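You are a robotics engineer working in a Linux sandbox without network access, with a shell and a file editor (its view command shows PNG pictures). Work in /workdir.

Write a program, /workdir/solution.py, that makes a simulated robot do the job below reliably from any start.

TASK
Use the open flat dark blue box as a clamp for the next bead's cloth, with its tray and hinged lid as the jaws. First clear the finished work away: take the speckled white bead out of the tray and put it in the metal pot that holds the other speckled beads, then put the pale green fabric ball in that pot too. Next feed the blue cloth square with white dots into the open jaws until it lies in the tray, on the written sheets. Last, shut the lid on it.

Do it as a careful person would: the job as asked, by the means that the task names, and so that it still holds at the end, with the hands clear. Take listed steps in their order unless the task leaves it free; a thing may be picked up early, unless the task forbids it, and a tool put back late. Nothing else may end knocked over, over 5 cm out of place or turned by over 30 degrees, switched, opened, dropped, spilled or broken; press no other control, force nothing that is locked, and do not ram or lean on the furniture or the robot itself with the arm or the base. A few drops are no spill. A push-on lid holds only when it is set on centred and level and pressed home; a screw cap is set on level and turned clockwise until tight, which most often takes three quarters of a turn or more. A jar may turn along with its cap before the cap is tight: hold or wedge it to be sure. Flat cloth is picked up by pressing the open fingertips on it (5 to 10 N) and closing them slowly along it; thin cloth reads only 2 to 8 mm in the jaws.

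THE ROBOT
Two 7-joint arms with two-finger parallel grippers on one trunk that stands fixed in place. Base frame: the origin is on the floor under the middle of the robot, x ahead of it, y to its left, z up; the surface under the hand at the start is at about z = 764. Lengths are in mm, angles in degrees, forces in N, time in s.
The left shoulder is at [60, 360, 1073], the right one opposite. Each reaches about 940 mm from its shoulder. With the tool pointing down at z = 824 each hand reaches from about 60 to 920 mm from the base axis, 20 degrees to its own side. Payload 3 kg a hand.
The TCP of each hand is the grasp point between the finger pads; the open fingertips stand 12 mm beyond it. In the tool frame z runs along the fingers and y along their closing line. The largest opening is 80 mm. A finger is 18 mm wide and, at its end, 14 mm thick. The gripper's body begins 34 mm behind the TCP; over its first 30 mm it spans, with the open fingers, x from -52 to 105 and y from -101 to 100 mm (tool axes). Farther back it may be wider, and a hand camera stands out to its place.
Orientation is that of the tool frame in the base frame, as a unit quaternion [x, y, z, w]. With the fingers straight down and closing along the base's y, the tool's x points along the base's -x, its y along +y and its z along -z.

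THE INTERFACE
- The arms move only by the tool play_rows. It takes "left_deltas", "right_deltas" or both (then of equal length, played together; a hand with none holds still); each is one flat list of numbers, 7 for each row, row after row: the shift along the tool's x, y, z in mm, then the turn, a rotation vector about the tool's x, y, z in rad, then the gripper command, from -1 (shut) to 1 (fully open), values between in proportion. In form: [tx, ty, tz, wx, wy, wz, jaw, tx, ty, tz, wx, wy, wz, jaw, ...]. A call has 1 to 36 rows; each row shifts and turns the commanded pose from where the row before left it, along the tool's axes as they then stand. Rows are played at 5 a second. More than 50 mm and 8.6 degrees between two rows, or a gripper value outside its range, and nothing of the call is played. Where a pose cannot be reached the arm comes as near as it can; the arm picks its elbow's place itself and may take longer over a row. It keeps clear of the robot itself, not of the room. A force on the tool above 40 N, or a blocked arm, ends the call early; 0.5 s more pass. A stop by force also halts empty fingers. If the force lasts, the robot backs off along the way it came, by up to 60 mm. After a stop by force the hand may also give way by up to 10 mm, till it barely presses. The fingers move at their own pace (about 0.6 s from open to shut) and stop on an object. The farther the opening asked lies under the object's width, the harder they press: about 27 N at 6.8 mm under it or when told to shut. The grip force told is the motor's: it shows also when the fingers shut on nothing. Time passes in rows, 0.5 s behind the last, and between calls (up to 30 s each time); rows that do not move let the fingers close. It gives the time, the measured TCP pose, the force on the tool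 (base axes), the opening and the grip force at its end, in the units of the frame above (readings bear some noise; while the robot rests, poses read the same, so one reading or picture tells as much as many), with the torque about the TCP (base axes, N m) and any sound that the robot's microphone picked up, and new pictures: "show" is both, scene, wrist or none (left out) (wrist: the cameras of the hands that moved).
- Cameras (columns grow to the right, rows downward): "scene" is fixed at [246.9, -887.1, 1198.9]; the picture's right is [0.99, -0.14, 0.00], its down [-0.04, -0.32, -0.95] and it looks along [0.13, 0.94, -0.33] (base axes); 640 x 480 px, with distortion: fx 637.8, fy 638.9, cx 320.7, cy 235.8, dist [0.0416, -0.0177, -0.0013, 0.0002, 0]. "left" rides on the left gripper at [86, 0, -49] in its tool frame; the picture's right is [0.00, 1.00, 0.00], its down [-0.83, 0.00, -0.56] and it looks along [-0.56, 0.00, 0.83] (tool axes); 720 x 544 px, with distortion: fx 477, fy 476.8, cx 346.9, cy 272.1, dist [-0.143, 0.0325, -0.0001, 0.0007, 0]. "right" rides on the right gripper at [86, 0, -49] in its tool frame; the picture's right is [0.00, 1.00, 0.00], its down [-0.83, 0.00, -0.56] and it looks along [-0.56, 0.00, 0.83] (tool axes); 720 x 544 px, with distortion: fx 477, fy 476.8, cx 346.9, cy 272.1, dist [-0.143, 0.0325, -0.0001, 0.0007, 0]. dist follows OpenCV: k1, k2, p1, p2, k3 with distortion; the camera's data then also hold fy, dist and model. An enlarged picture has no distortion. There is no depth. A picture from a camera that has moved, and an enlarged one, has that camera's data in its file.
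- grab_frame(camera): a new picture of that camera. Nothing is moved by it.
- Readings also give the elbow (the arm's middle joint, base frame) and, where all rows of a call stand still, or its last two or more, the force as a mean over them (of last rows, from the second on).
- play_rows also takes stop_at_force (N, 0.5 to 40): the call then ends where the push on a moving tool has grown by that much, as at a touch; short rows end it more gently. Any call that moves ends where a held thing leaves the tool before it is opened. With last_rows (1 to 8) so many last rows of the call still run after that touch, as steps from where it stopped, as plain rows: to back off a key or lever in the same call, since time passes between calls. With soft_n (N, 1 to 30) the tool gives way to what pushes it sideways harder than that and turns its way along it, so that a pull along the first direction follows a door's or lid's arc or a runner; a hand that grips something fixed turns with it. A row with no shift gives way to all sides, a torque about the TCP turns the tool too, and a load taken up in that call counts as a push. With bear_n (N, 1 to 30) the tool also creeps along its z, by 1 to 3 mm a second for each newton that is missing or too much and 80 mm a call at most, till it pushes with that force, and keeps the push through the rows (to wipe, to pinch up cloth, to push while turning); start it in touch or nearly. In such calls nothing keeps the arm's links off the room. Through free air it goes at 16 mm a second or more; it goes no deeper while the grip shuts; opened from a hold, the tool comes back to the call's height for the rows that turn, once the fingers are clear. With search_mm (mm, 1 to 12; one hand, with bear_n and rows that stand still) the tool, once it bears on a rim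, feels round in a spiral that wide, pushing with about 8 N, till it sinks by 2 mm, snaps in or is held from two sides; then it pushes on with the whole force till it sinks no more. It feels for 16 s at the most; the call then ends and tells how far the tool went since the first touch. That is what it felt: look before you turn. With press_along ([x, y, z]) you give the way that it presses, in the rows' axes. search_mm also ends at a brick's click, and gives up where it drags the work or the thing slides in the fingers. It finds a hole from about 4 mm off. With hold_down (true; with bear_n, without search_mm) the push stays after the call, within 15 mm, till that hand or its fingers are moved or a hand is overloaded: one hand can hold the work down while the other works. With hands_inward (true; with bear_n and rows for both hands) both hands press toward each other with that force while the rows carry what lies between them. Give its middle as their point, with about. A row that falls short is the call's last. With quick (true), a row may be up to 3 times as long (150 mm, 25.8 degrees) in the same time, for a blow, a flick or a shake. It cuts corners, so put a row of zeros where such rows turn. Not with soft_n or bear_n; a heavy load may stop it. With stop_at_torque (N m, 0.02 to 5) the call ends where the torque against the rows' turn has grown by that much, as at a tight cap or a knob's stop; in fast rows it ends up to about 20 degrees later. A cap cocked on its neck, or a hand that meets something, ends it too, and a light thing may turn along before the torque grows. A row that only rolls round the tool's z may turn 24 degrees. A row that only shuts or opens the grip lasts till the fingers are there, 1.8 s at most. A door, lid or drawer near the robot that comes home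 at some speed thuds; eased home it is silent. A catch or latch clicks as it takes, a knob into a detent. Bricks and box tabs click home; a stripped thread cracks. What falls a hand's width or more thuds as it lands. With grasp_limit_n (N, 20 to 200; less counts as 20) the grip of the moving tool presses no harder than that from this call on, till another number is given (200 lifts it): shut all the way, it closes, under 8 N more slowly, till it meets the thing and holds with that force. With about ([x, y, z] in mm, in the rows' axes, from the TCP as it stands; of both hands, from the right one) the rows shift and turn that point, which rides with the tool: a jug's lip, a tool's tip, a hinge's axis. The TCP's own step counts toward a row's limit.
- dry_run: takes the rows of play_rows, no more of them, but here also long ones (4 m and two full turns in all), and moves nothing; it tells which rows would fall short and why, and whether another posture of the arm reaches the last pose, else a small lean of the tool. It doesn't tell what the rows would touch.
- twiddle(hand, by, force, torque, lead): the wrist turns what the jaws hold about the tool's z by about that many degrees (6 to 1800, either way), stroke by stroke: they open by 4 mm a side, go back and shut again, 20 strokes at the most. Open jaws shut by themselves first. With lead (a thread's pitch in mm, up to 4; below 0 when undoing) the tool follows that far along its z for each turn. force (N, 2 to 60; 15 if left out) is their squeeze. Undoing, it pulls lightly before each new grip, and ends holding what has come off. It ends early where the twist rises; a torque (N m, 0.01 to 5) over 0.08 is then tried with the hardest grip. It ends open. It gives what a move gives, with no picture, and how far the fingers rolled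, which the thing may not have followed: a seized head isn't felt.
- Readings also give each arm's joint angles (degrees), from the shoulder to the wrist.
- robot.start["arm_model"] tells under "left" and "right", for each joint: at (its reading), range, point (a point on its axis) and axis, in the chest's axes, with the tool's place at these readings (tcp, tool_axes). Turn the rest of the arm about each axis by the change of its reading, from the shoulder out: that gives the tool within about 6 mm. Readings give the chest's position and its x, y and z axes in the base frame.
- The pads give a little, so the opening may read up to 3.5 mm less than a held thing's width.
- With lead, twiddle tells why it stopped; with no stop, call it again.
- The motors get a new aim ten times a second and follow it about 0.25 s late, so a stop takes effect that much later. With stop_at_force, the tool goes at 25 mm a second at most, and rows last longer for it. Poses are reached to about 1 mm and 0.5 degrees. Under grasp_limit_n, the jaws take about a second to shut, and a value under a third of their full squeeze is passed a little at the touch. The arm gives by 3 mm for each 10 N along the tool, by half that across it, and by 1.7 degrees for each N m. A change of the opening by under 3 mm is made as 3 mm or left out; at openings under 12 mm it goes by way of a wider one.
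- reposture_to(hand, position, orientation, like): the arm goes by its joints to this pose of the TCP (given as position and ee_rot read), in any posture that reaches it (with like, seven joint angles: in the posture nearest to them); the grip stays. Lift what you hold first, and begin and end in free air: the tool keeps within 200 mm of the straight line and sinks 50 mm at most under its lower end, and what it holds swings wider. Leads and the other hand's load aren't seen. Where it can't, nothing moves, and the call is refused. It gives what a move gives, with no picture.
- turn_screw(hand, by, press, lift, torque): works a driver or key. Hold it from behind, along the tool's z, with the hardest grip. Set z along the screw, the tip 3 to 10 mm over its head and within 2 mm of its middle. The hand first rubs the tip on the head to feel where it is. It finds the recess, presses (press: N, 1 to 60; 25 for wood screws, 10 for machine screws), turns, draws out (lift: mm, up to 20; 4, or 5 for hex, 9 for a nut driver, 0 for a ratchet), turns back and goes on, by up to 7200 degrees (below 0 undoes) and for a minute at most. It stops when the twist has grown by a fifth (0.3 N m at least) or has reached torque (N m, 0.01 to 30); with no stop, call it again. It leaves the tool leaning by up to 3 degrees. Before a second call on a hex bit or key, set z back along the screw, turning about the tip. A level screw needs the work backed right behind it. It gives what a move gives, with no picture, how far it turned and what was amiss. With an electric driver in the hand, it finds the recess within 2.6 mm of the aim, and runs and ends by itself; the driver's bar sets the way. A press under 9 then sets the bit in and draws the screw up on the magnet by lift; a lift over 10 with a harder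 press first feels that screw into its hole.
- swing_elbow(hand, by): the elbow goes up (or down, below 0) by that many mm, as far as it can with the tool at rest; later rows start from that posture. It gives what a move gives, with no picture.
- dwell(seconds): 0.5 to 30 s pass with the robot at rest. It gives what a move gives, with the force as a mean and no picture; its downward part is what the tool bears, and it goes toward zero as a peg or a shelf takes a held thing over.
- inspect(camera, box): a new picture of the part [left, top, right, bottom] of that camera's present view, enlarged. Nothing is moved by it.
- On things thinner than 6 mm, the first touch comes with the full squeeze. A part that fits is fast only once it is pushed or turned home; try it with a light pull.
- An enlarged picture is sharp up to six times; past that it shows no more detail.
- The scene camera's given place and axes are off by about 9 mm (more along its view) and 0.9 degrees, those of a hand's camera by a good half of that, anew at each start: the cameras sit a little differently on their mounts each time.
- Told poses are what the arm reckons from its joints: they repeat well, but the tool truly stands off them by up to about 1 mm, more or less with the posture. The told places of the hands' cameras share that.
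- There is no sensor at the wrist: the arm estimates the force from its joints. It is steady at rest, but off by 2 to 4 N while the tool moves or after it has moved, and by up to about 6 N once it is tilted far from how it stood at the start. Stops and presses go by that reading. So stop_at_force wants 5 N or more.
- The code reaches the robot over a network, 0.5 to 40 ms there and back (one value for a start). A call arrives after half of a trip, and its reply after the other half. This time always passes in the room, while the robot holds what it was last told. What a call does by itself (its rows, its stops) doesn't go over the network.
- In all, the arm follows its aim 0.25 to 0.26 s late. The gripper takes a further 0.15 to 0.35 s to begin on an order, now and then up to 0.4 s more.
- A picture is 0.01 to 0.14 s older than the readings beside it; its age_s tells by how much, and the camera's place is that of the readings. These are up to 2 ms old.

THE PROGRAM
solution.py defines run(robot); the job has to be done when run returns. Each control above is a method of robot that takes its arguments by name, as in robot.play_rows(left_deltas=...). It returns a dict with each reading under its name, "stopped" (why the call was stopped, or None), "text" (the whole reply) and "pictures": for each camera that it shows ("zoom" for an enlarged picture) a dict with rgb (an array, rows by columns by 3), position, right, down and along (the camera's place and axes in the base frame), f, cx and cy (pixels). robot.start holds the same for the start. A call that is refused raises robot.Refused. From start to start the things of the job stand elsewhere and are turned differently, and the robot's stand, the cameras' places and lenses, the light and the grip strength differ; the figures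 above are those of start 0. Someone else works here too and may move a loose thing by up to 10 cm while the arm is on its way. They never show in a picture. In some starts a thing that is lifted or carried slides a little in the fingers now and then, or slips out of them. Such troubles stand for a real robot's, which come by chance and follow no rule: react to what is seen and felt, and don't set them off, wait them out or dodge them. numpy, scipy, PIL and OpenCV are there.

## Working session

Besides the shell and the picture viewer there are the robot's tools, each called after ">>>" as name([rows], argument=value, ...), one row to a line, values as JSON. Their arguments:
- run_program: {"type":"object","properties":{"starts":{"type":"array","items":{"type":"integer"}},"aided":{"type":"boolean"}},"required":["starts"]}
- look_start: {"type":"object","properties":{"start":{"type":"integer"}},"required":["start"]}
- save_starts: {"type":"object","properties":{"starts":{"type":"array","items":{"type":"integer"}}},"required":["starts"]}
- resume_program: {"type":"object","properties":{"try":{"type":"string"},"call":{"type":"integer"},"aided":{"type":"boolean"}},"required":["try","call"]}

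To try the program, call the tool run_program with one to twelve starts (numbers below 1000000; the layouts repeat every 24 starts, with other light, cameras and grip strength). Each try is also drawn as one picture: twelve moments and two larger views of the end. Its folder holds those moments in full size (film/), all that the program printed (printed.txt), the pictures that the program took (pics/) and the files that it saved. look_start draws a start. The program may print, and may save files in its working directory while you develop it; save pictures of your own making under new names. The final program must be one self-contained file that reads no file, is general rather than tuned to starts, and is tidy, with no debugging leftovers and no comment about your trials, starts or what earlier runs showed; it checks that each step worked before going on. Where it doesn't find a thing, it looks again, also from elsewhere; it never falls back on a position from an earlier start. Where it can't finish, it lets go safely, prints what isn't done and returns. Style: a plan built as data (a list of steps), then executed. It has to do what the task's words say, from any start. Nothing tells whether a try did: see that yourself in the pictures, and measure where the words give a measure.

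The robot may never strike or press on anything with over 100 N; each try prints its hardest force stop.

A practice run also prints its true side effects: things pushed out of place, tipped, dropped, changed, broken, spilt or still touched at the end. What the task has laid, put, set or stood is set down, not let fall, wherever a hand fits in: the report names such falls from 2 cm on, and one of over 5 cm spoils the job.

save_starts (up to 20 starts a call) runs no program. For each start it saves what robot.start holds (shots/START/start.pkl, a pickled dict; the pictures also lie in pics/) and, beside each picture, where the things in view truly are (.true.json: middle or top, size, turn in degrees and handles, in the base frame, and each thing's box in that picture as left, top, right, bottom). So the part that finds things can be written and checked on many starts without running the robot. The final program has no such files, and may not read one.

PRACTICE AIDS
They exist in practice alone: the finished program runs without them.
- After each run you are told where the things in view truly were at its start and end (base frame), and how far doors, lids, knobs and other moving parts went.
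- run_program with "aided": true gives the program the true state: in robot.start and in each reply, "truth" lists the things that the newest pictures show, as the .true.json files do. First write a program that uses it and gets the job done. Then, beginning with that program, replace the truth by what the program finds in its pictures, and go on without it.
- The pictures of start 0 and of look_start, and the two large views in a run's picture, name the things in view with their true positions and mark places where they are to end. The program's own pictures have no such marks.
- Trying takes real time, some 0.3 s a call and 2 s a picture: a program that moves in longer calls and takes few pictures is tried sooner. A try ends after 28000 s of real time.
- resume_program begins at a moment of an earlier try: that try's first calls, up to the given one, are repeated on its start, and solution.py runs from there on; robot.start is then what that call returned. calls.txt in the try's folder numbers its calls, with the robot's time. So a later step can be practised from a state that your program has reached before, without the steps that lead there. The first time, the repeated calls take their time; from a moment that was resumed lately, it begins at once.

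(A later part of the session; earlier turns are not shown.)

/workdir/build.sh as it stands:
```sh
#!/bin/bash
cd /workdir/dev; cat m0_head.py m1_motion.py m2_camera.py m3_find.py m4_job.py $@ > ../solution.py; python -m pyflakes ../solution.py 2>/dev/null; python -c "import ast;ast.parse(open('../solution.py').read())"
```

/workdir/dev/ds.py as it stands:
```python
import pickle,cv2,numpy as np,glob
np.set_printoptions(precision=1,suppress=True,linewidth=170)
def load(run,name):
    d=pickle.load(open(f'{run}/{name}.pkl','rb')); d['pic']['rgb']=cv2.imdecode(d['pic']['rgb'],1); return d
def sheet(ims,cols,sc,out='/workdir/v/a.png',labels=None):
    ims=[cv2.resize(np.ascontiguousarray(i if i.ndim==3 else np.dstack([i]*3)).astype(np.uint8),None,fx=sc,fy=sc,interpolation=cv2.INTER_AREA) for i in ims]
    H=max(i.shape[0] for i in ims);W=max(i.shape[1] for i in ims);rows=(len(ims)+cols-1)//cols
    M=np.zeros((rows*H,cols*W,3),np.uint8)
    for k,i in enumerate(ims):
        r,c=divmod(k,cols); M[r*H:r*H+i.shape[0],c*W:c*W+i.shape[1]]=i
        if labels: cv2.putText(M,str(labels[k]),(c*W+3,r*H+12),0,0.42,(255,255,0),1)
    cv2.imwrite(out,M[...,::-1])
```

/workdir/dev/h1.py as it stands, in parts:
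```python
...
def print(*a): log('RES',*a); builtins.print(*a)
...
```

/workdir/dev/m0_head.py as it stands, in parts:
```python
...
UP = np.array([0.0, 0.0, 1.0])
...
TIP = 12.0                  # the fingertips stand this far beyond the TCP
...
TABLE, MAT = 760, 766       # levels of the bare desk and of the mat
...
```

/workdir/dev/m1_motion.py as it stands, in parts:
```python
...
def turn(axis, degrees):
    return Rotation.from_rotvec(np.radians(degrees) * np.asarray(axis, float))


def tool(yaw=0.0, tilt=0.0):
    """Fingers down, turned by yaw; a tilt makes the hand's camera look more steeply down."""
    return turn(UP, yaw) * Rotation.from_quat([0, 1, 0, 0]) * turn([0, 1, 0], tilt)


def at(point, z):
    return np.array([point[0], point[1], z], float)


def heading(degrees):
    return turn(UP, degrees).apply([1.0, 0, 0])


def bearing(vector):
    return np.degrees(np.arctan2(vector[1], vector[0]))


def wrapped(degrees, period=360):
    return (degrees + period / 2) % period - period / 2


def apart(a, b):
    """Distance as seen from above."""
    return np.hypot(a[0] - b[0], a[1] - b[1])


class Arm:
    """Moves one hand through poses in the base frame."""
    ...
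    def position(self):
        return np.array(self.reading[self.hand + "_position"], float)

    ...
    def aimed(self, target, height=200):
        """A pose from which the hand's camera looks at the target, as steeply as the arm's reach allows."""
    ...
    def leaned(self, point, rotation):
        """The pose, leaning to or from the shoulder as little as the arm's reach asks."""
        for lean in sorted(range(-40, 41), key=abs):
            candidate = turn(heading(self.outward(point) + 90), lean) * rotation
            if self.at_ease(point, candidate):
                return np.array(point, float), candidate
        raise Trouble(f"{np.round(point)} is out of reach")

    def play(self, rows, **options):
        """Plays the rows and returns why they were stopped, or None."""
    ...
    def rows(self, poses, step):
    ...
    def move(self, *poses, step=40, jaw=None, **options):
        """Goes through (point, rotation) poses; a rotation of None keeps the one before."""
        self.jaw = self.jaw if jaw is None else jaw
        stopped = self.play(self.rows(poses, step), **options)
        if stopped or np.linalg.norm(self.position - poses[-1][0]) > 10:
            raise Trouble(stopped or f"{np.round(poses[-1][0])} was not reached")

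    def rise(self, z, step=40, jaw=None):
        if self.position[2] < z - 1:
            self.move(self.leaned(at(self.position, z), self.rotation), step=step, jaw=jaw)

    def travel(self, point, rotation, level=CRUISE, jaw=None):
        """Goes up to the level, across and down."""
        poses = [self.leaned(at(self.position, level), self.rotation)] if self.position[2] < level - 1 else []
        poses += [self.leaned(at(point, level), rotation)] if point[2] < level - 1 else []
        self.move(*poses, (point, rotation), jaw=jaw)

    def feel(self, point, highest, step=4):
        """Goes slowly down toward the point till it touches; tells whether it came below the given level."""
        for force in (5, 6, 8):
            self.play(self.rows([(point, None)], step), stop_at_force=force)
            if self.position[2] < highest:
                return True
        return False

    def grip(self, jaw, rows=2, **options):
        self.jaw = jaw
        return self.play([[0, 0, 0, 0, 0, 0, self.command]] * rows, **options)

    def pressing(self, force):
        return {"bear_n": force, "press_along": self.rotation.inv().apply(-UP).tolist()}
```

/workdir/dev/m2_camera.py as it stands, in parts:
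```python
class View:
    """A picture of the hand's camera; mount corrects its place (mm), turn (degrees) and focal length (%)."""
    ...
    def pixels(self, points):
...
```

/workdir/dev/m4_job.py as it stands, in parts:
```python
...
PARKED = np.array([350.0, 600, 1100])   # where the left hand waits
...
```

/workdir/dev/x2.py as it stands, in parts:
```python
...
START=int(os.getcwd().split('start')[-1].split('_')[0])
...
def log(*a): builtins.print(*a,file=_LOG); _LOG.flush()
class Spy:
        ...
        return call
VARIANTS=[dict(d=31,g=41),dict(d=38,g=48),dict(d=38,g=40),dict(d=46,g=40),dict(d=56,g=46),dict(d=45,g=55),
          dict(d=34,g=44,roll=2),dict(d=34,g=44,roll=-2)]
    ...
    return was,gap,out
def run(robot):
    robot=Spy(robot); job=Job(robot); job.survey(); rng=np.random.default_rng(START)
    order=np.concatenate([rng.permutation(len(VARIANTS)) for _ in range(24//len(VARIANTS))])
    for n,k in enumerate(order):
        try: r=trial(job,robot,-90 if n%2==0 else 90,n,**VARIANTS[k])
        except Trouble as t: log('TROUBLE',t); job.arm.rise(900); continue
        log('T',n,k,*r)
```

>>> run_program(starts=[25], aided=true)

```text
start 25: the program ran to its end; ended at 408 s after 281 calls; force stops 0; side effects: recipe box was pushed out of place; picture: runs/022_start25/film.png
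truly, at the start (base frame, mm): finished fabric bead middle [388.0, 41.0, 777.0], turned -91.0 degrees; pot of finished beads middle [333.0, -426.0, 790.0], turned 64.0 degrees; fabric ball middle [655.0, -70.0, 781.0], turned -90.0 degrees; patchwork square middle [370.0, 290.0, 760.0], its own corners [[311.0, 341.0, 760.0], [319.0, 231.0, 760.0], [429.0, 239.0, 760.0], [421.0, 349.0, 760.0]], 100% lying open; flat box for recipe sheets middle [410.0, 70.0, 766.0], turned -90.0 degrees; lid of the recipe box middle [502.0, 70.0, 837.0], turned to 110.0 degrees (shut 0.0, open 110.0); bail of the small aluminium pot middle [775.0, -256.0, 828.0], turned to -0.0 degrees (shut 0.0, open 165.0); sewing box lid middle [641.0, -381.0, 813.0], turned to -0.0 degrees (shut 0.0, open 93.0); small aluminium pot middle [771.0, -205.0, 796.0], turned -85.0 degrees; fabric scrap middle [685.0, -181.0, 766.0], its own corners [[683.0, -177.0, 767.0], [681.0, -185.0, 766.0], [687.0, -186.0, 766.0], [689.0, -177.0, 766.0]], 100% lying open; fabric scrap middle [680.0, -176.0, 766.0], its own corners [[677.0, -171.0, 766.0], [675.0, -181.0, 766.0], [682.0, -184.0, 766.0], [685.0, -170.0, 767.0]], 100% lying open; fabric scrap middle [698.0, -186.0, 766.0], its own corners [[692.0, -181.0, 766.0], [699.0, -190.0, 766.0], [702.0, -191.0, 766.0], [700.0, -183.0, 766.0]], 100% lying open; fabric scrap middle [681.0, -169.0, 766.0], its own corners [[677.0, -168.0, 766.0], [677.0, -172.0, 766.0], [686.0, -170.0, 766.0], [682.0, -165.0, 766.0]], 100% lying open; fabric scrap middle [699.0, -181.0, 766.0], its own corners [[694.0, -178.0, 766.0], [694.0, -185.0, 766.0], [704.0, -185.0, 766.0], [705.0, -177.0, 766.0]], 100% lying open; fabric scrap middle [695.0, -174.0, 766.0], its own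 corners [[686.0, -169.0, 767.0], [684.0, -178.0, 766.0], [703.0, -179.0, 766.0], [709.0, -170.0, 766.0]], 100% lying open; fabric scrap middle [688.0, -164.0, 766.0], its own corners [[685.0, -160.0, 766.0], [685.0, -169.0, 766.0], [690.0, -168.0, 766.0], [692.0, -159.0, 766.0]], 100% lying open
truly, at the end (base frame, mm): finished fabric bead middle [301.0, 261.0, 772.0], turned -73.0 degrees; fabric ball middle [655.0, -70.0, 781.0], turned -90.0 degrees; patchwork square middle [368.0, 345.0, 765.0], its own corners [[350.0, 346.0, 765.0], [323.0, 345.0, 761.0], [381.0, 335.0, 760.0], [386.0, 374.0, 770.0]], 23% lying open; flat box for recipe sheets middle [414.0, 260.0, 766.0], turned -91.0 degrees; lid of the recipe box middle [506.0, 259.0, 837.0], turned to 110.0 degrees (shut 0.0, open 110.0); threaded needle middle [654.0, -78.0, 787.0], turned 83.0 degrees; frosted craft mat middle [685.0, 0.0, 765.0], turned -90.0 degrees; long darning needle middle [762.0, 149.0, 817.0], turned 56.0 degrees; glass-headed pin middle [761.0, 183.0, 809.0], turned -47.0 degrees; glass-headed pin middle [781.0, 148.0, 809.0], turned 107.0 degrees; thread spool middle [757.0, 19.0, 791.0], turned 134.0 degrees; stray fabric scrap middle [634.0, -109.0, 766.0], its own corners [[628.0, -95.0, 766.0], [627.0, -117.0, 766.0], [639.0, -118.0, 766.0], [640.0, -107.0, 766.0]], 100% lying open; stray fabric scrap middle [710.0, -24.0, 766.0], its own corners [[699.0, -19.0, 766.0], [696.0, -25.0, 766.0], [728.0, -30.0, 766.0], [717.0, -21.0, 766.0]], 100% lying open; glass-headed pin middle [779.0, 191.0, 808.0], turned -99.0 degrees; glass-headed pin middle [797.0, 159.0, 808.0], turned 159.0 degrees; glass-headed pin middle [793.0, 178.0, 809.0], turned -150.0 degrees
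truly, parts that move: lid of the recipe box turns from 0 (shut) to 110 (open) degrees: 110 at the start, 110 to 110 on the way, 110 at the end; bail of the small aluminium pot turns from 0 (shut) to 165 (open) degrees: -0 at the start, -0 to -0 on the way, -0 at the end; sewing box lid turns from 0 (shut) to 93 (open) degrees: -0 at the start, -0 to -0 on the way, -0 at the end; bail of the pot of finished beads turns from 0 (shut) to 165 (open) degrees: -0 at the start, -0 to -0 on the way, -0 at the end
```

```bash
cd /workdir; cat runs/022_start25/log.txt | cut -c1-110 | paste - - ; cd dev; python - <<'E'
from ds import *
fs=sorted(glob.glob('/workdir/runs/022_start25/t*.jpg'))
sheet([cv2.imread(f)[...,::-1] for f in fs],8,0.7,labels=[f[-6:-4] for f in fs])
E
```

```text
T 0 6 1.0 1.6 held	T 1 2 0.87 0.0 miss
T 2 1 0.68 2.0 held	T 3 3 0.51 2.0 held
T 4 5 0.43 2.2 held	T 5 7 0.4 2.2 held
T 6 0 0.39 2.2 held	T 7 4 0.4 0.0 miss
T 8 7 0.39 2.2 held	T 9 5 0.38 4.0 held
T 10 3 0.3 0.0 miss	T 11 4 0.28 3.9 held
T 12 6 0.34 4.8 held	T 13 1 0.29 0.0 miss
T 14 0 0.29 3.7 held	T 15 2 0.28 5.1 held
TROUBLE the dotted cloth is nowhere to be seen	TROUBLE the dotted cloth is nowhere to be seen
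TROUBLE the dotted cloth is nowhere to be seen	TROUBLE the dotted cloth is nowhere to be seen
TROUBLE the dotted cloth is nowhere to be seen	TROUBLE the dotted cloth is nowhere to be seen
TROUBLE [ 470.  200. 1080.] was not reached	TROUBLE [408. 216. 960.] was not reached
```

View /workdir/v/a.png

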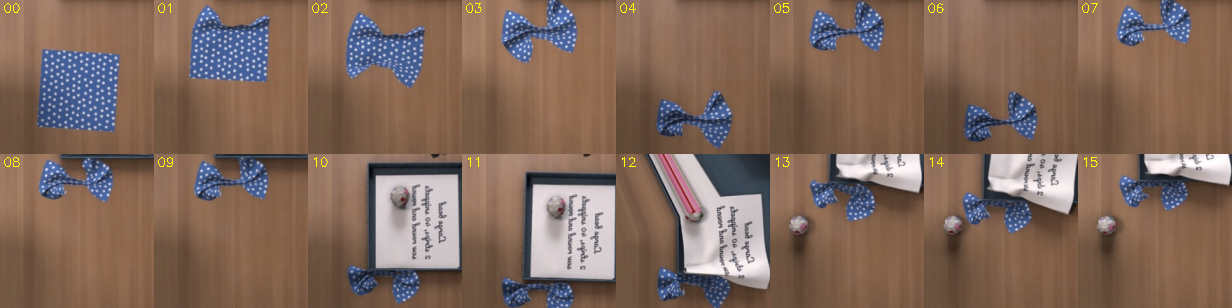

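```bash
cd /workdir; for r in runs/0*; do if grep -qs 'RES edge' $r/log.txt; then echo $r; grep 'RES edge' $r/log.txt | sed -e 's/gf.*top/top/' -e 's/RES //' | cut -c1-140; fi; done; echo; for r in runs/01[6-9]*; do echo -n "$(basename $r): "; grep -E 'pinch' $r/log.txt | grep -v 'gap [34][0-9]' | sed 's/.*gap \([0-9.]*\).*/\1/' | tr '\n' ' '; echo; done
```

```text
runs/013_start123
edge0 d=32 g=40 bear=4.0 step=6 was=1.0 gap 0.0 top 765.0 open 0.91
edge1 d=32 g=68 bear=4.0 step=80 was=0.91 gap 0.0 top 765.0 open 0.73
edge2 d=32 g=68 bear=9.0 step=12 was=0.73 gap 0.0 top 765.0 open 0.59
edge3 d=32 g=68 bear=4.0 step=80 was=0.59 gap 1.9 top 791.0 open 0.34
runs/013_start27
edge0 d=32 g=40 bear=4.0 step=80 was=1.0 gap 1.8 top 795.0 open 0.81
edge1 d=32 g=68 bear=4.0 step=80 was=0.93 gap 1.8 top 790.0 open 0.68
edge2 d=24 g=32 bear=4.0 step=12 was=0.76 gap 0.0 top 773.0 open 0.68
edge3 d=24 g=32 bear=4.0 step=6 was=0.68 gap 0.0 top 773.0 open 0.52
runs/013_start3
edge0 d=24 g=60 bear=9.0 step=80 was=1.0 gap 0.0 top 760.0 open 0.99
edge1 d=24 g=60 bear=4.0 step=12 was=0.99 gap 0.0 top 760.0 open 0.84
edge2 d=24 g=32 bear=4.0 step=80 was=0.84 gap 1.6 top 789.0 open 0.66
edge3 d=32 g=68 bear=9.0 step=6 was=0.74 gap 1.6 top 785.0 open 0.52
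runs/013_start51
edge0 d=32 g=40 bear=9.0 step=12 was=1.0 gap 1.5 top 783.0 open 0.86
edge1 d=24 g=32 bear=4.0 step=6 was=0.94 gap 0.0 top 770.0 open 0.8
edge2 d=24 g=60 bear=4.0 step=80 was=0.8 gap 0.0 top 770.0 open 0.69
edge3 d=24 g=32 bear=4.0 step=80 was=0.69 gap 1.5 top 790.0 open 0.49
runs/013_start75
edge0 d=24 g=60 bear=9.0 step=12 was=1.0 gap 0.0 top 760.0 open 0.97
edge1 d=24 g=32 bear=4.0 step=80 was=0.97 gap 0.0 top 762.0 open 0.84
edge2 d=24 g=60 bear=4.0 step=80 was=0.84 gap 1.5 top 783.0 open 0.68
edge3 d=24 g=60 bear=4.0 step=6 was=0.73 gap 1.5 top 787.0 open 0.55
runs/013_start99
edge0 d=32 g=68 bear=9.0 step=80 was=1.0 gap 1.7 top 792.0 open 0.82
edge1 d=24 g=32 bear=9.0 step=12 was=0.92 gap 0.0 top 772.0 open 0.77
edge2 d=32 g=68 bear=4.0 step=6 was=0.77 gap 0.0 top 771.0 open 0.63
edge3 d=24 g=60 bear=9.0 step=80 was=0.63 gap 0.0 top 771.0 open 0.51
runs/015_start27
edge0 d=51 was=1.0 [(1.5, 0.82, 766.0), (1.8, 0.81, 767.0), (1.8, 0.81, 767.0), (1.8, 0.8, 766.0)]
edge1 d=30 was=0.8 [(1.8, 0.7, 772.0), (1.8, 0.7, 772.0), (1.8, 0.7, 772.0), (1.8, 0.7, 772.0)]
edge2 d=37 was=0.7 [(1.8, 0.62, 770.0), (2.1, 0.55, 771.0), (1.8, 0.52, 772.0), (1.8, 0.5, 772.0)]
edge3 d=44 was=0.51 [(1.8, 0.43, 770.0), (2.1, 0.39, 769.0), (2.4, 0.38, 766.0), (2.1, 0.37, 767.0)]
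runs/015_start3
edge0 d=30 was=1.0 [(1.6, 0.99, 770.0), (1.6, 0.99, 770.0), (1.6, 0.99, 770.0), (1.6, 0.99, 770.0)]
edge1 d=37 was=0.98 [(1.6, 0.72, 774.0), (1.6, 0.72, 774.0), (1.6, 0.72, 773.0), (1.6, 0.72, 774.0)]
edge2 d=44 was=0.73 [(1.9, 0.59, 774.0), (1.9, 0.57, 774.0), (1.9, 0.57, 775.0), (1.9, 0.58, 776.0)]
edge3 d=51 was=0.58 [(1.9, 0.46, 773.0), (1.9, 0.39, 773.0), (1.9, 0.37, 773.0), (1.9, 0.36, 773.0)]
runs/015_start51
edge0 d=44 was=1.0 [(1.8, 0.86, 769.0), (1.8, 0.86, 768.0), (1.8, 0.86, 767.0), (1.8, 0.86, 768.0)]
edge1 d=51 was=0.86 [(0.0, 0.57, 769.0), (0.0, 0.57, 769.0), (0.0, 0.53, 769.0), (0.0, 0.54, 769.0)]
edge2 d=30 was=0.55 [(2.2, 0.44, 774.0), (2.0, 0.42, 775.0), (2.2, 0.4, 770.0), (2.0, 0.39, 769.0)]
edge3 d=37 was=0.4 [(2.0, 0.3, 771.0), (2.0, 0.27, 771.0), (2.0, 0.23, 771.0), (2.0, 0.23, 770.0)]
runs/015_start75
edge0 d=37 was=1.0 [(1.9, 0.87, 775.0), (1.9, 0.86, 775.0), (1.9, 0.86, 775.0), (1.9, 0.85, 775.0)]
edge1 d=44 was=0.87 [(1.5, 0.63, 773.0), (1.9, 0.62, 773.0), (1.9, 0.6, 773.0), (1.9, 0.59, 774.0)]
edge2 d=51 was=0.58 [(2.2, 0.49, 769.0), (2.2, 0.43, 771.0), (2.6, 0.41, 769.0), (3.0, 0.39, 769.0)]
edge3 d=30 was=0.42 [(1.5, 0.32, 770.0), (1.5, 0.32, 770.0), (1.9, 0.31, 771.0), (1.9, 0.31, 771.0)]

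016_start0: RES pinch 1.8 772.5 
016_start2: RES pinch 1.6 773.1 
016_start6: RES pinch 1.8 773.4 
017_start10: RES pinch 1.8 772.8 
017_start100: RES pinch 1.8 773.0 
017_start104: RES pinch 1.8 773.3 
017_start123: RES pinch 1.6 772.9 
017_start35: RES pinch 1.7 773.2 
017_start5: RES pinch 1.6 773.3 
017_start55: RES pinch 1.8 772.6 
017_start81: RES pinch 1.5 773.3 
018_start147: 1.7 
019_start1009: 1.7 
019_start168: 0.0 1.8 
019_start2018: 1.8 
019_start3003: 1.7 
019_start40012: 0.0 1.8 
019_start5021: 1.7 
019_start600006: 1.8 
019_start7015: 1.7 
```

```bash
cd /workdir; for r in 016_start0 017_start10; do grep -n -B12 -A4 "RES pinch" runs/$r/solution.py | cut -c1-170 | tail -17; done; grep -h -E "RES.*(open|left|laid)" runs/016_*/log.txt runs/017_*/log.txt | sed -e 's/gf.*top/top/' | cut -c1-60 | paste - - - -
```

```text
161-        A.feel(at(pot,778)); print('RES put',A.position); A.grip(open_to); A.move((at(pot,860),None),step=20)
162-        A.move(viewpose(A,at(pot,800),yaw,160),jaw=80); snap(A,name+'done')
163-    topot('bead',900,34)
164-    A.rise(980); A.move(viewpose(A,ball,45,200,10)); snap(A,'ball')
165-    A.move((at(ball,940),tool(90)),(at(ball,860),None),jaw=64); snap(A,'ballhover')
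166-    A.move((at(ball,786),None),step=15); A.grip(0,grasp_limit_n=20); print('RES ball',A.gap)
167-    topot('ball',950,44)
168-    A.move(viewpose(A,box,0)); snap(A,'box2')
169-    A.move(viewpose(A,c,0,160,10)); snap(A,'cloth')
170-    d=31;g=41; p=c+turn(UP,4).apply([0,-55+d-g/2,0])
171-    A.move((at(p,850),tool(4)),jaw=g); snap(A,'clothhover')
172-    A.move((at(p,782),None)); A.feel(at(p,766),2); A.grip(g,4,**A.pressing(9)); z=A.position[2]
173:    A.grip(0,2,grasp_limit_n=200,**A.pressing(9)); print('RES pinch',A.gap,z)
174-    if A.gap>0.8:
175-        x=box[0]+3; H=z+58
176-        A.move((at(p+[0,-12,0],H),None),step=8); snap(A,'lifted')
177-        A.move((np.array([x,Y+120,H]),tool()),(np.array([x,Y+15,H]),None),step=12); snap(A,'over')
161-        A.feel(at(pot,778)); print('RES put',A.position); A.grip(open_to); A.move((at(pot,860),None),step=20)
162-        A.move(viewpose(A,at(pot,800),yaw,160),jaw=80); snap(A,name+'done')
163-    topot('bead',900,34)
164-    A.rise(980); A.move(viewpose(A,ball,45,200,10)); snap(A,'ball')
165-    A.move((at(ball,940),tool(90)),(at(ball,860),None),jaw=64); snap(A,'ballhover')
166-    A.move((at(ball,786),None),step=15); A.grip(0,grasp_limit_n=20); print('RES ball',A.gap)
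167-    topot('ball',950,44)
168-    A.move(viewpose(A,box,0)); snap(A,'box2')
169-    A.move(viewpose(A,c,0,160,10)); snap(A,'cloth')
170-    d=31;g=41; p=c+turn(UP,4).apply([0,-55+d-g/2,0])
171-    A.move((at(p,850),tool(4)),jaw=g); snap(A,'clothhover')
172-    A.move((at(p,782),None)); A.feel(at(p,766),2); A.grip(g,4,**A.pressing(9)); z=A.position[2]
173:    A.grip(0,2,grasp_limit_n=200,**A.pressing(9)); print('RES pinch',A.gap,z)
174-    if A.gap>0.8:
175-        x=box[0]+3; H=z+58
176-        A.move((at(p+[0,-12,0],H),None),step=8); snap(A,'lifted')
177-        A.move((np.array([x,Y+120,H]),tool()),(np.array([x,Y+15,H]),None),step=12); snap(A,'over')
```

```bash
cd /workdir; python - <<'E'
s=open('dev/x2.py').read()
head=s[:s.index('VARIANTS=')]
open('dev/xh.py','w').write(head+'''
def zoom(robot,p,half=16,name=None):
    c=robot.start['pictures']['scene']; v=View(c).pixels(np.array(p,float))
    r=robot.inspect(camera='scene',box=[int(v[0]-half),int(v[1]-half*.75),int(v[0]+half),int(v[1]+half*.75)])
    cv2.imwrite(name,r['pictures']['zoom']['rgb'][...,::-1])
def true_edge(robot,way):
    C=np.array(robot.truth['patchwork square']['own_corners'])[:,:2]; c=C.mean(0)
    i=max(range(4),key=lambda i:((C[i]+C[i-1])/2-c)@heading(way)[:2])
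    return (C[i]+C[i-1])/2
''')
open('dev/x3.py','w').write('''
def run(robot):
    robot=Spy(robot); arm=Arm(robot,'right'); Arm(robot,'left').move((np.array([600.,620,1150]),tool()))
    arm.travel(*arm.aimed(np.array([370.,390,760]))); robot.grab_frame(camera='right')
    for n,(way,d,g) in enumerate([(184,31,41),(4,38,46)]):
        m=at(true_edge(robot,way),TABLE+TIP); point=m+heading(way)*(g/2-d)
        arm.travel(*arm.leaned(point+70*UP,tool(94)),jaw=g); arm.move((point+10*UP,None))
        arm.feel(point-6*UP,point[2]+4,step=2); arm.grip(g,4,**arm.pressing(9))
        zoom(robot,point,60,f'w{n}.png')
        for k,x in enumerate([g-10,g-19,14,9,5,0]):
            arm.grip(x,2,grasp_limit_n=200,**arm.pressing(9)); zoom(robot,point-5*UP,36,f'z{n}{k}.png'); log(n,x,arm.gap,arm.position,robot.truth['patchwork square']['top_z'])
        arm.grip(g,2,**arm.pressing(9)); zoom(robot,point-5*UP,36,f'z{n}6.png')
        arm.rise(860); zoom(robot,point-5*UP,36,f'z{n}7.png')
''')
E
./build.sh xh.py x3.py
```

```text
(no output)
```

>>> run_program(starts=[168], aided=true)

```text
start 168: the program ran to its end; ended at 44 s after 47 calls; force stops 0; side effects: none; picture: runs/023_start168/film.png
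truly, at the start (base frame, mm): finished fabric bead middle [388.0, 141.0, 777.0], turned -91.0 degrees; pot of finished beads middle [271.0, -281.0, 790.0], turned -91.0 degrees; fabric ball middle [655.0, 31.0, 781.0], turned -90.0 degrees; patchwork square middle [370.0, 390.0, 760.0], its own corners [[311.0, 441.0, 760.0], [319.0, 331.0, 760.0], [429.0, 339.0, 760.0], [421.0, 449.0, 760.0]], 100% lying open; flat box for recipe sheets middle [410.0, 170.0, 766.0], turned -90.0 degrees; lid of the recipe box middle [502.0, 170.0, 837.0], turned to 110.0 degrees (shut 0.0, open 110.0); bail of the small aluminium pot middle [775.0, -156.0, 828.0], turned to -0.0 degrees (shut 0.0, open 165.0); leather thimble middle [666.0, -25.0, 772.0], turned -82.0 degrees; stray fabric scrap middle [634.0, -9.0, 766.0], its own corners [[628.0, 5.0, 766.0], [627.0, -17.0, 766.0], [639.0, -18.0, 766.0], [640.0, -7.0, 766.0]], 100% lying open; fabric scrap middle [681.0, -69.0, 766.0], its own corners [[677.0, -68.0, 766.0], [677.0, -72.0, 766.0], [686.0, -69.0, 766.0], [682.0, -65.0, 766.0]], 100% lying open; fabric scrap middle [680.0, -76.0, 766.0], its own corners [[677.0, -71.0, 766.0], [675.0, -81.0, 766.0], [682.0, -84.0, 766.0], [685.0, -70.0, 767.0]], 100% lying open; fabric scrap middle [688.0, -64.0, 766.0], its own corners [[685.0, -60.0, 766.0], [685.0, -69.0, 766.0], [690.0, -68.0, 766.0], [692.0, -59.0, 766.0]], 100% lying open; fabric scrap middle [685.0, -81.0, 766.0], its own corners [[683.0, -77.0, 767.0], [681.0, -85.0, 766.0], [687.0, -86.0, 766.0], [689.0, -77.0, 766.0]], 100% lying open; fabric scrap middle [698.0, -58.0, 766.0], its own corners [[693.0, -57.0, 766.0], [693.0, -62.0, 766.0], [703.0, -62.0, 766.0], [702.0, -52.0, 766.0]], 100% lying open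; fabric scrap middle [702.0, -37.0, 766.0], its own corners [[699.0, -30.0, 766.0], [698.0, -42.0, 766.0], [708.0, -40.0, 766.0], [708.0, -40.0, 766.0]], 100% lying open; fabric scrap middle [695.0, -74.0, 766.0], its own corners [[686.0, -69.0, 767.0], [684.0, -78.0, 766.0], [703.0, -79.0, 766.0], [709.0, -70.0, 766.0]], 100% lying open
truly, at the end (base frame, mm): pot of finished beads middle [271.0, -281.0, 790.0], turned -91.0 degrees; fabric ball middle [655.0, 31.0, 781.0], turned -90.0 degrees; patchwork square middle [343.0, 387.0, 760.0], its own corners [[282.0, 431.0, 760.0], [295.0, 336.0, 760.0], [399.0, 336.0, 760.0], [391.0, 445.0, 760.0]], 97% lying open; flat box for recipe sheets middle [410.0, 170.0, 766.0], turned -90.0 degrees; lid of the recipe box middle [502.0, 170.0, 837.0], turned to 110.0 degrees (shut 0.0, open 110.0); recipe sheet middle [410.0, 170.0, 764.0], its own corners [[351.0, 234.0, 764.0], [354.0, 104.0, 764.0], [469.0, 106.0, 764.0], [466.0, 236.0, 764.0]], 100% lying open; recipe sheet middle [410.0, 170.0, 764.0], its own corners [[354.0, 236.0, 764.0], [351.0, 106.0, 764.0], [466.0, 104.0, 764.0], [469.0, 234.0, 764.0]], 100% lying open; scrap bowl middle [740.0, 455.0, 782.0], turned -90.0 degrees; craft scale tare button middle [674.0, 680.0, 779.0], slid to -0.0 (shut 0.0, open 2.0); finished fabric bead middle [705.0, 577.0, 773.0], turned -90.0 degrees; pincushion middle [775.0, 268.0, 788.0], turned -90.0 degrees; frosted craft mat middle [685.0, 100.0, 765.0], turned -90.0 degrees; craft scale middle [760.0, 735.0, 769.0], turned -90.0 degrees; sorting dish middle [815.0, 545.0, 776.0], turned -90.0 degrees
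truly, parts that move: lid of the recipe box turns from 0 (shut) to 110 (open) degrees: 110 at the start, 110 to 110 on the way, 110 at the end; bail of the small aluminium pot turns from 0 (shut) to 165 (open) degrees: -0 at the start, -0 to -0 on the way, -0 at the end; craft scale tare button slides from 0 (shut) to 2 (open) mm: -0 at the start, -0 to -0 on the way, -0 at the end
```

```bash
cd /workdir; cat runs/023_start168/log.txt | paste - - -; cd dev; python - <<'E'
from ds import *
fs=sorted(glob.glob('/workdir/runs/023_start168/z*.png'))
ims=[cv2.imread(f)[...,::-1] for f in fs]; print(ims[0].shape)
sheet(ims,4,330/ims[0].shape[1],labels=[f[-6:-4] for f in fs])
E
```

```text
0 31 31.7 [323.7 386.6 774. ] 760.0	0 22 22.1 [324.7 387.1 773.8] 760.0	0 14 12.3 [326.6 387.1 773.7] 760.0
0 9 7.8 [326.7 387.1 773.8] 760.0	0 5 5.0 [326.7 387.2 773.8] 760.0	0 0 0.0 [326.9 387.3 774. ] 760.0
1 36 35.8 [381.  385.4 776.8] 760.0	1 27 27.2 [380.3 385.3 776.5] 760.0	1 14 14.2 [381.  385.5 775.7] 760.0
1 9 8.6 [380.8 385.7 775.5] 760.0	1 5 5.0 [380.3 385.3 775.5] 760.0	1 0 0.0 [380.6 385.4 775.3] 760.0
(480, 640, 3)
```

View /workdir/v/a.png

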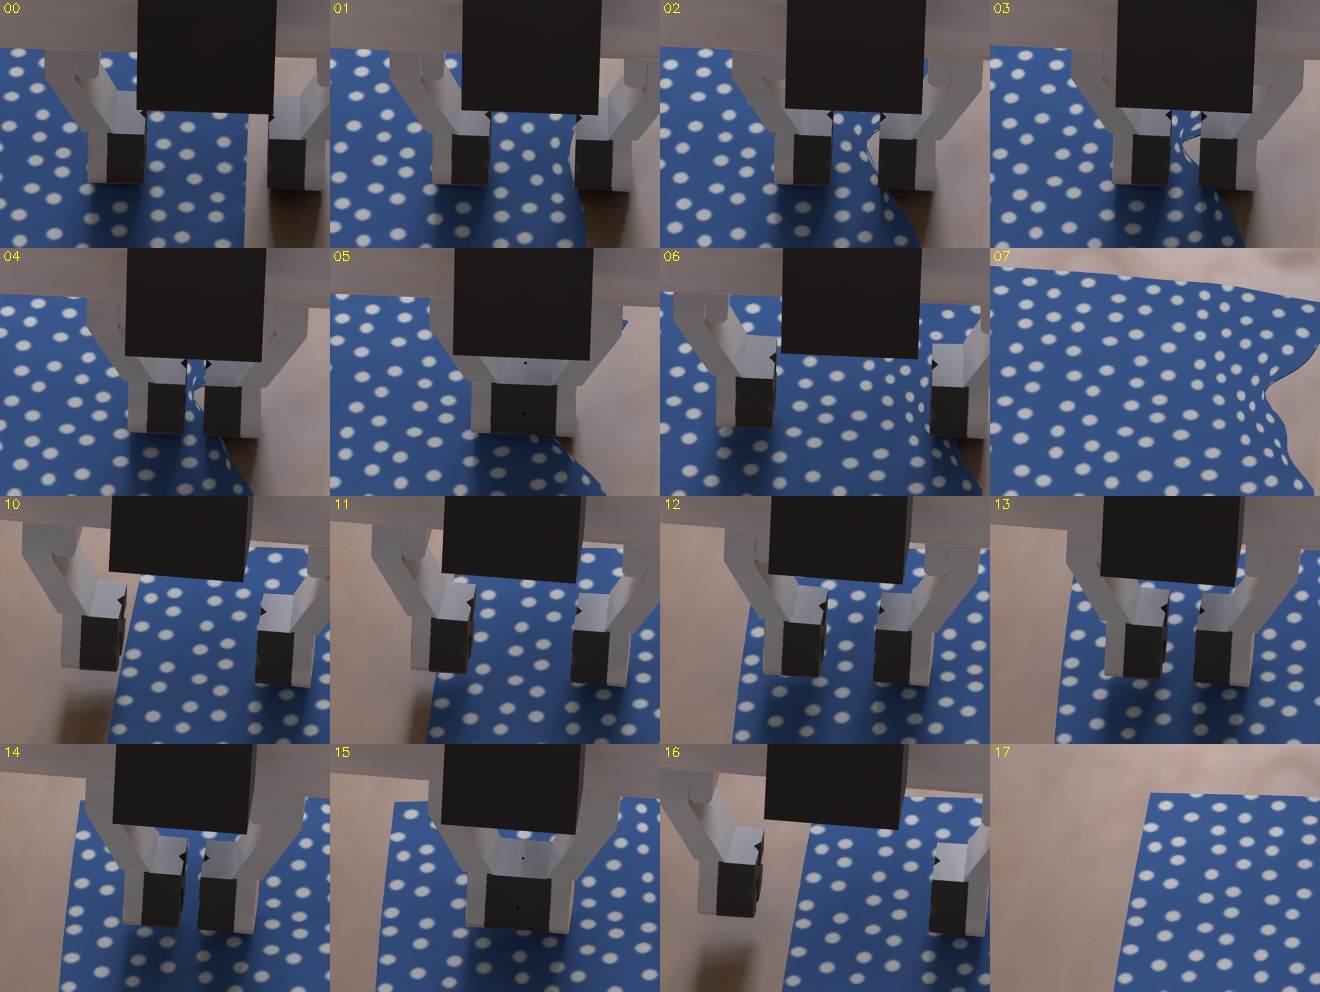

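```bash
cd /workdir; cat > dev/x4.py <<'E'

BASE=dict(d=31,off=0,run=10,bear=9,pitch=0,roll=0,c=8)
VARIANTS=[{},dict(d=38),dict(d=45),dict(d=52),dict(off=7),dict(d=38,off=7),dict(d=45,run=-8),dict(d=60,run=-10),dict(pitch=25),dict(bear=15),dict(bear=4),dict(roll=0.8)]
def probe(robot,arm,way,d,off,run,bear,pitch,roll,c):
    T=lambda: robot.truth['patchwork square']
    C=np.array(T()['own_corners'])[:,:2]; cc=C.mean(0)
    i=max(range(4),key=lambda i:((C[i]+C[i-1])/2-cc)@heading(way)[:2]); m=(C[i]+C[i-1])/2
    way=way+wrapped(bearing(C[i]-C[i-1])-way,90); was=(T()['top_z'],T()['lies_open'])
    g=d+run; lift=12*np.cos(np.radians(pitch))+9*np.sin(np.radians(pitch))
    R=turn(heading(way+90),roll)*tool(wrapped(way+90-45,180)+45,pitch)
    point=at(m,TABLE+lift)+heading(way)*(g/2-d)+heading(way+90)*off
    if pitch:
        tip=R.apply([9,0,12]); point=point-at(tip,0)
    arm.move((point+30*UP,R),(point+8*UP,None),jaw=g)
    arm.feel(point-6*UP,point[2]+4,step=2); arm.grip(g,4,**arm.pressing(bear))
    arm.grip(min(d,g)-c,2,grasp_limit_n=200,show='wrist',**arm.pressing(bear)); top=T()['top_z']; gap=arm.gap
    arm.grip(g,2,**arm.pressing(bear)); arm.move((at(arm.position,810),None),show='wrist')
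    return was,round(min(d,g)-gap,1),top-760
def run(robot):
    robot=Spy(robot); arm=Arm(robot,'right'); Arm(robot,'left').move((PARKED,tool()))
    arm.travel(*arm.aimed(np.array([370.,290,760]))); robot.grab_frame(camera='right'); arm.move((np.array([370.,290,830]),tool()))
    rng=np.random.default_rng(START)
    order=np.concatenate([rng.permutation(len(VARIANTS)) for _ in range(4)])
    for n,k in enumerate(order):
        t=robot.truth['patchwork square']
        if t['lies_open']<0.9 or apart(t['centre'],(370,290))>45: log('spoilt',t['lies_open'],t['centre']); break
        log('T',n,k,*probe(robot,arm,[-90,180,0][n%3],**{**BASE,**VARIANTS[k]}))
    arm.travel(*arm.aimed(np.array([370.,290,760]))); robot.grab_frame(camera='right')
E
./build.sh xh.py x4.py
```

```text
(no output)
```

>>> run_program(starts=[27], aided=true)

```text
start 27: the program crashed; ended at 52 s after 34 calls; force stops 0; side effects: none; picture: runs/024_start27/film.png
truly, at the start (base frame, mm): finished fabric bead middle [388.0, 41.0, 777.0], turned -91.0 degrees; pot of finished beads middle [330.0, -231.0, 790.0], turned 144.0 degrees; fabric ball middle [655.0, -69.0, 781.0], turned -90.0 degrees; patchwork square middle [370.0, 290.0, 760.0], its own corners [[311.0, 341.0, 760.0], [319.0, 231.0, 760.0], [429.0, 239.0, 760.0], [421.0, 349.0, 760.0]], 100% lying open; flat box for recipe sheets middle [410.0, 70.0, 766.0], turned -90.0 degrees; lid of the recipe box middle [502.0, 70.0, 837.0], turned to 110.0 degrees (shut 0.0, open 110.0); bail of the small aluminium pot middle [775.0, -256.0, 828.0], turned to -0.0 degrees (shut 0.0, open 165.0); threaded needle middle [654.0, -78.0, 787.0], turned 83.0 degrees; leather thimble middle [666.0, -125.0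, 772.0], turned -82.0 degrees; glass-headed pin middle [761.0, 183.0, 809.0], turned -47.0 degrees; small aluminium pot middle [771.0, -205.0, 796.0], turned -85.0 degrees; glass-headed pin middle [752.0, 166.0, 808.0], turned 4.0 degrees; fabric scrap middle [681.0, -169.0, 766.0], its own corners [[677.0, -168.0, 766.0], [677.0, -172.0, 766.0], [686.0, -169.0, 766.0], [682.0, -165.0, 766.0]], 100% lying open; fabric scrap middle [688.0, -164.0, 766.0], its own corners [[685.0, -160.0, 766.0], [685.0, -169.0, 766.0], [690.0, -168.0, 766.0], [692.0, -159.0, 766.0]], 100% lying open; fabric scrap middle [680.0, -176.0, 766.0], its own corners [[677.0, -171.0, 766.0], [675.0, -181.0, 766.0], [682.0, -184.0, 766.0], [685.0, -170.0, 767.0]], 100% lying open; fabric scrap middle [698.0, -158.0, 766.0], its own corners [[693.0, -157.0, 766.0], [693.0, -162.0, 766.0], [703.0, -162.0, 766.0], [702.0, -152.0, 766.0]], 100% lying open
truly, at the end (base frame, mm): finished fabric bead middle [388.0, 41.0, 777.0], turned -91.0 degrees; pot of finished beads middle [330.0, -231.0, 790.0], turned 144.0 degrees; fabric ball middle [655.0, -69.0, 781.0], turned -90.0 degrees; patchwork square middle [371.0, 295.0, 760.0], its own corners [[312.0, 342.0, 760.0], [331.0, 239.0, 760.0], [425.0, 246.0, 760.0], [421.0, 350.0, 760.0]], 94% lying open; flat box for recipe sheets middle [410.0, 70.0, 766.0], turned -90.0 degrees; lid of the recipe box middle [502.0, 70.0, 837.0], turned to 110.0 degrees (shut 0.0, open 110.0); recipe sheet middle [410.0, 70.0, 764.0], its own corners [[351.0, 134.0, 764.0], [354.0, 4.0, 764.0], [469.0, 6.0, 764.0], [466.0, 136.0, 764.0]], 100% lying open; scrap bowl middle [740.0, 355.0, 782.0], turned -90.0 degrees; finished fabric bead middle [705.0,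 477.0, 773.0], turned -90.0 degrees; glass-headed pin middle [752.0, 166.0, 808.0], turned 4.0 degrees; glass-headed pin middle [761.0, 183.0, 809.0], turned -47.0 degrees; craft scale tare button middle [674.0, 580.0, 779.0], slid to -0.0 (shut 0.0, open 2.0)
truly, parts that move: lid of the recipe box turns from 0 (shut) to 110 (open) degrees: 110 at the start, 110 to 110 on the way, 110 at the end; bail of the small aluminium pot turns from 0 (shut) to 165 (open) degrees: -0 at the start, -0 to -0 on the way, -0 at the end; craft scale tare button slides from 0 (shut) to 2 (open) mm: -0 at the start, -0 to -0 on the way, -0 at the end
Traceback (most recent call last):
  File "solution.py", line 820, in run
    log('T',n,k,*probe(robot,arm,[-90,180,0][n%3],**{**BASE,**VARIANTS[k]}))
                 ~~~~~^^^^^^^^^^^^^^^^^^^^^^^^^^^^^^^^^^^^^^^^^^^^^^^^^^^^^
  File "solution.py", line 810, in probe
    arm.grip(g,2,**arm.pressing(bear)); arm.move((at(arm.position,810),None),show='wrist')
                                        ~~~~~~~~^^^^^^^^^^^^^^^^^^^^^^^^^^^^^^^^^^^^^^^^^^
  File "solution.py", line 150, in move
    raise Trouble(stopped or f"{np.round(poses[-1][0])} was not reached")
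<run_path>.Trouble: [332. 292. 810.] was not reached
```

```bash
cd /workdir; cat runs/024_start27/log.txt | sed -e 's/\.0\b//g' | paste - - - 
```

```text
T 0 10 (760, 1) 8.2 0	T 1 0 (760, 1) 8.2 0	T 2 1 (760, 1) 7.7 0
T 3 6 (760, 0.99) 9.4 0		
```

```bash
cd /workdir; cat > dev/x5.py <<'E'

BASE=dict(d=31,off=0,run=10,bear=9,r0=0,r1=0,c=7)
VARIANTS=[dict(r1=-5),dict(r0=2,r1=-4),dict(r0=2,r1=2),dict(r0=3,r1=-6,c=11)]
def probe(robot,arm,n,way,d,off,run,bear,r0,r1,c):
    T=lambda: robot.truth['patchwork square']
    C=np.array(T()['own_corners'])[:,:2]; cc=C.mean(0)
    i=max(range(4),key=lambda i:((C[i]+C[i-1])/2-cc)@heading(way)[:2]); m=(C[i]+C[i-1])/2
    way=way+wrapped(bearing(C[i]-C[i-1])-way,90); was=(T()['top_z'],T()['lies_open'])
    g=d+run; R0=tool(wrapped(way+90-45,180)+45); ax=heading(way+90)
    point=at(m,TABLE+TIP)+heading(way)*(g/2-d)+ax*off
    arm.move((point+30*UP,turn(ax,r0)*R0),(point+9*UP,None),jaw=g)
    arm.feel(point-6*UP,point[2]+5,step=2); arm.grip(g,4,**arm.pressing(bear)); z0=arm.position[2]
    def pic(k):
        r=robot.inspect(camera='right',box=[200,280,500,544]); cv2.imwrite(f'z{n}{k}.png',r['pictures']['zoom']['rgb'][...,::-1]); return T()['top_z']-760
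    arm.grip(d-c,2,grasp_limit_n=200,**arm.pressing(bear)); tops=[pic(0)]
    pivot=arm.position-TIP*UP-heading(way)*((d-c)/2+7); p0,q0=arm.position,arm.rotation
    poses=[(pivot+turn(ax,a).apply(p0-pivot),turn(ax,a)*q0) for a in np.linspace(0,r1-r0,4)[1:]]
    arm.play(arm.rows(poses,40),**arm.pressing(bear)); tops.append(pic(1))
    arm.grip(0,2,grasp_limit_n=200,**arm.pressing(bear)); tops.append(pic(2)); gap=arm.gap
    arm.grip(g,2,**arm.pressing(bear)); arm.move((at(arm.position,810),R0),show='wrist')
    return was,z0,tops,gap
def run(robot):
    robot=Spy(robot); arm=Arm(robot,'right'); Arm(robot,'left').move((PARKED,tool()))
    arm.travel(*arm.aimed(np.array([370.,290,760]))); robot.grab_frame(camera='right'); arm.move((np.array([370.,290,830]),tool()))
    for n,way in enumerate([-90,180,0,90]):
        k=(n+START//24)%4
        try: log('T',n,k,*probe(robot,arm,n,way,**{**BASE,**VARIANTS[k]}))
        except Trouble as t: log(t)
    arm.travel(*arm.aimed(np.array([370.,290,760]))); robot.grab_frame(camera='right')
E
./build.sh xh.py x5.py
```

```text
(no output)
```

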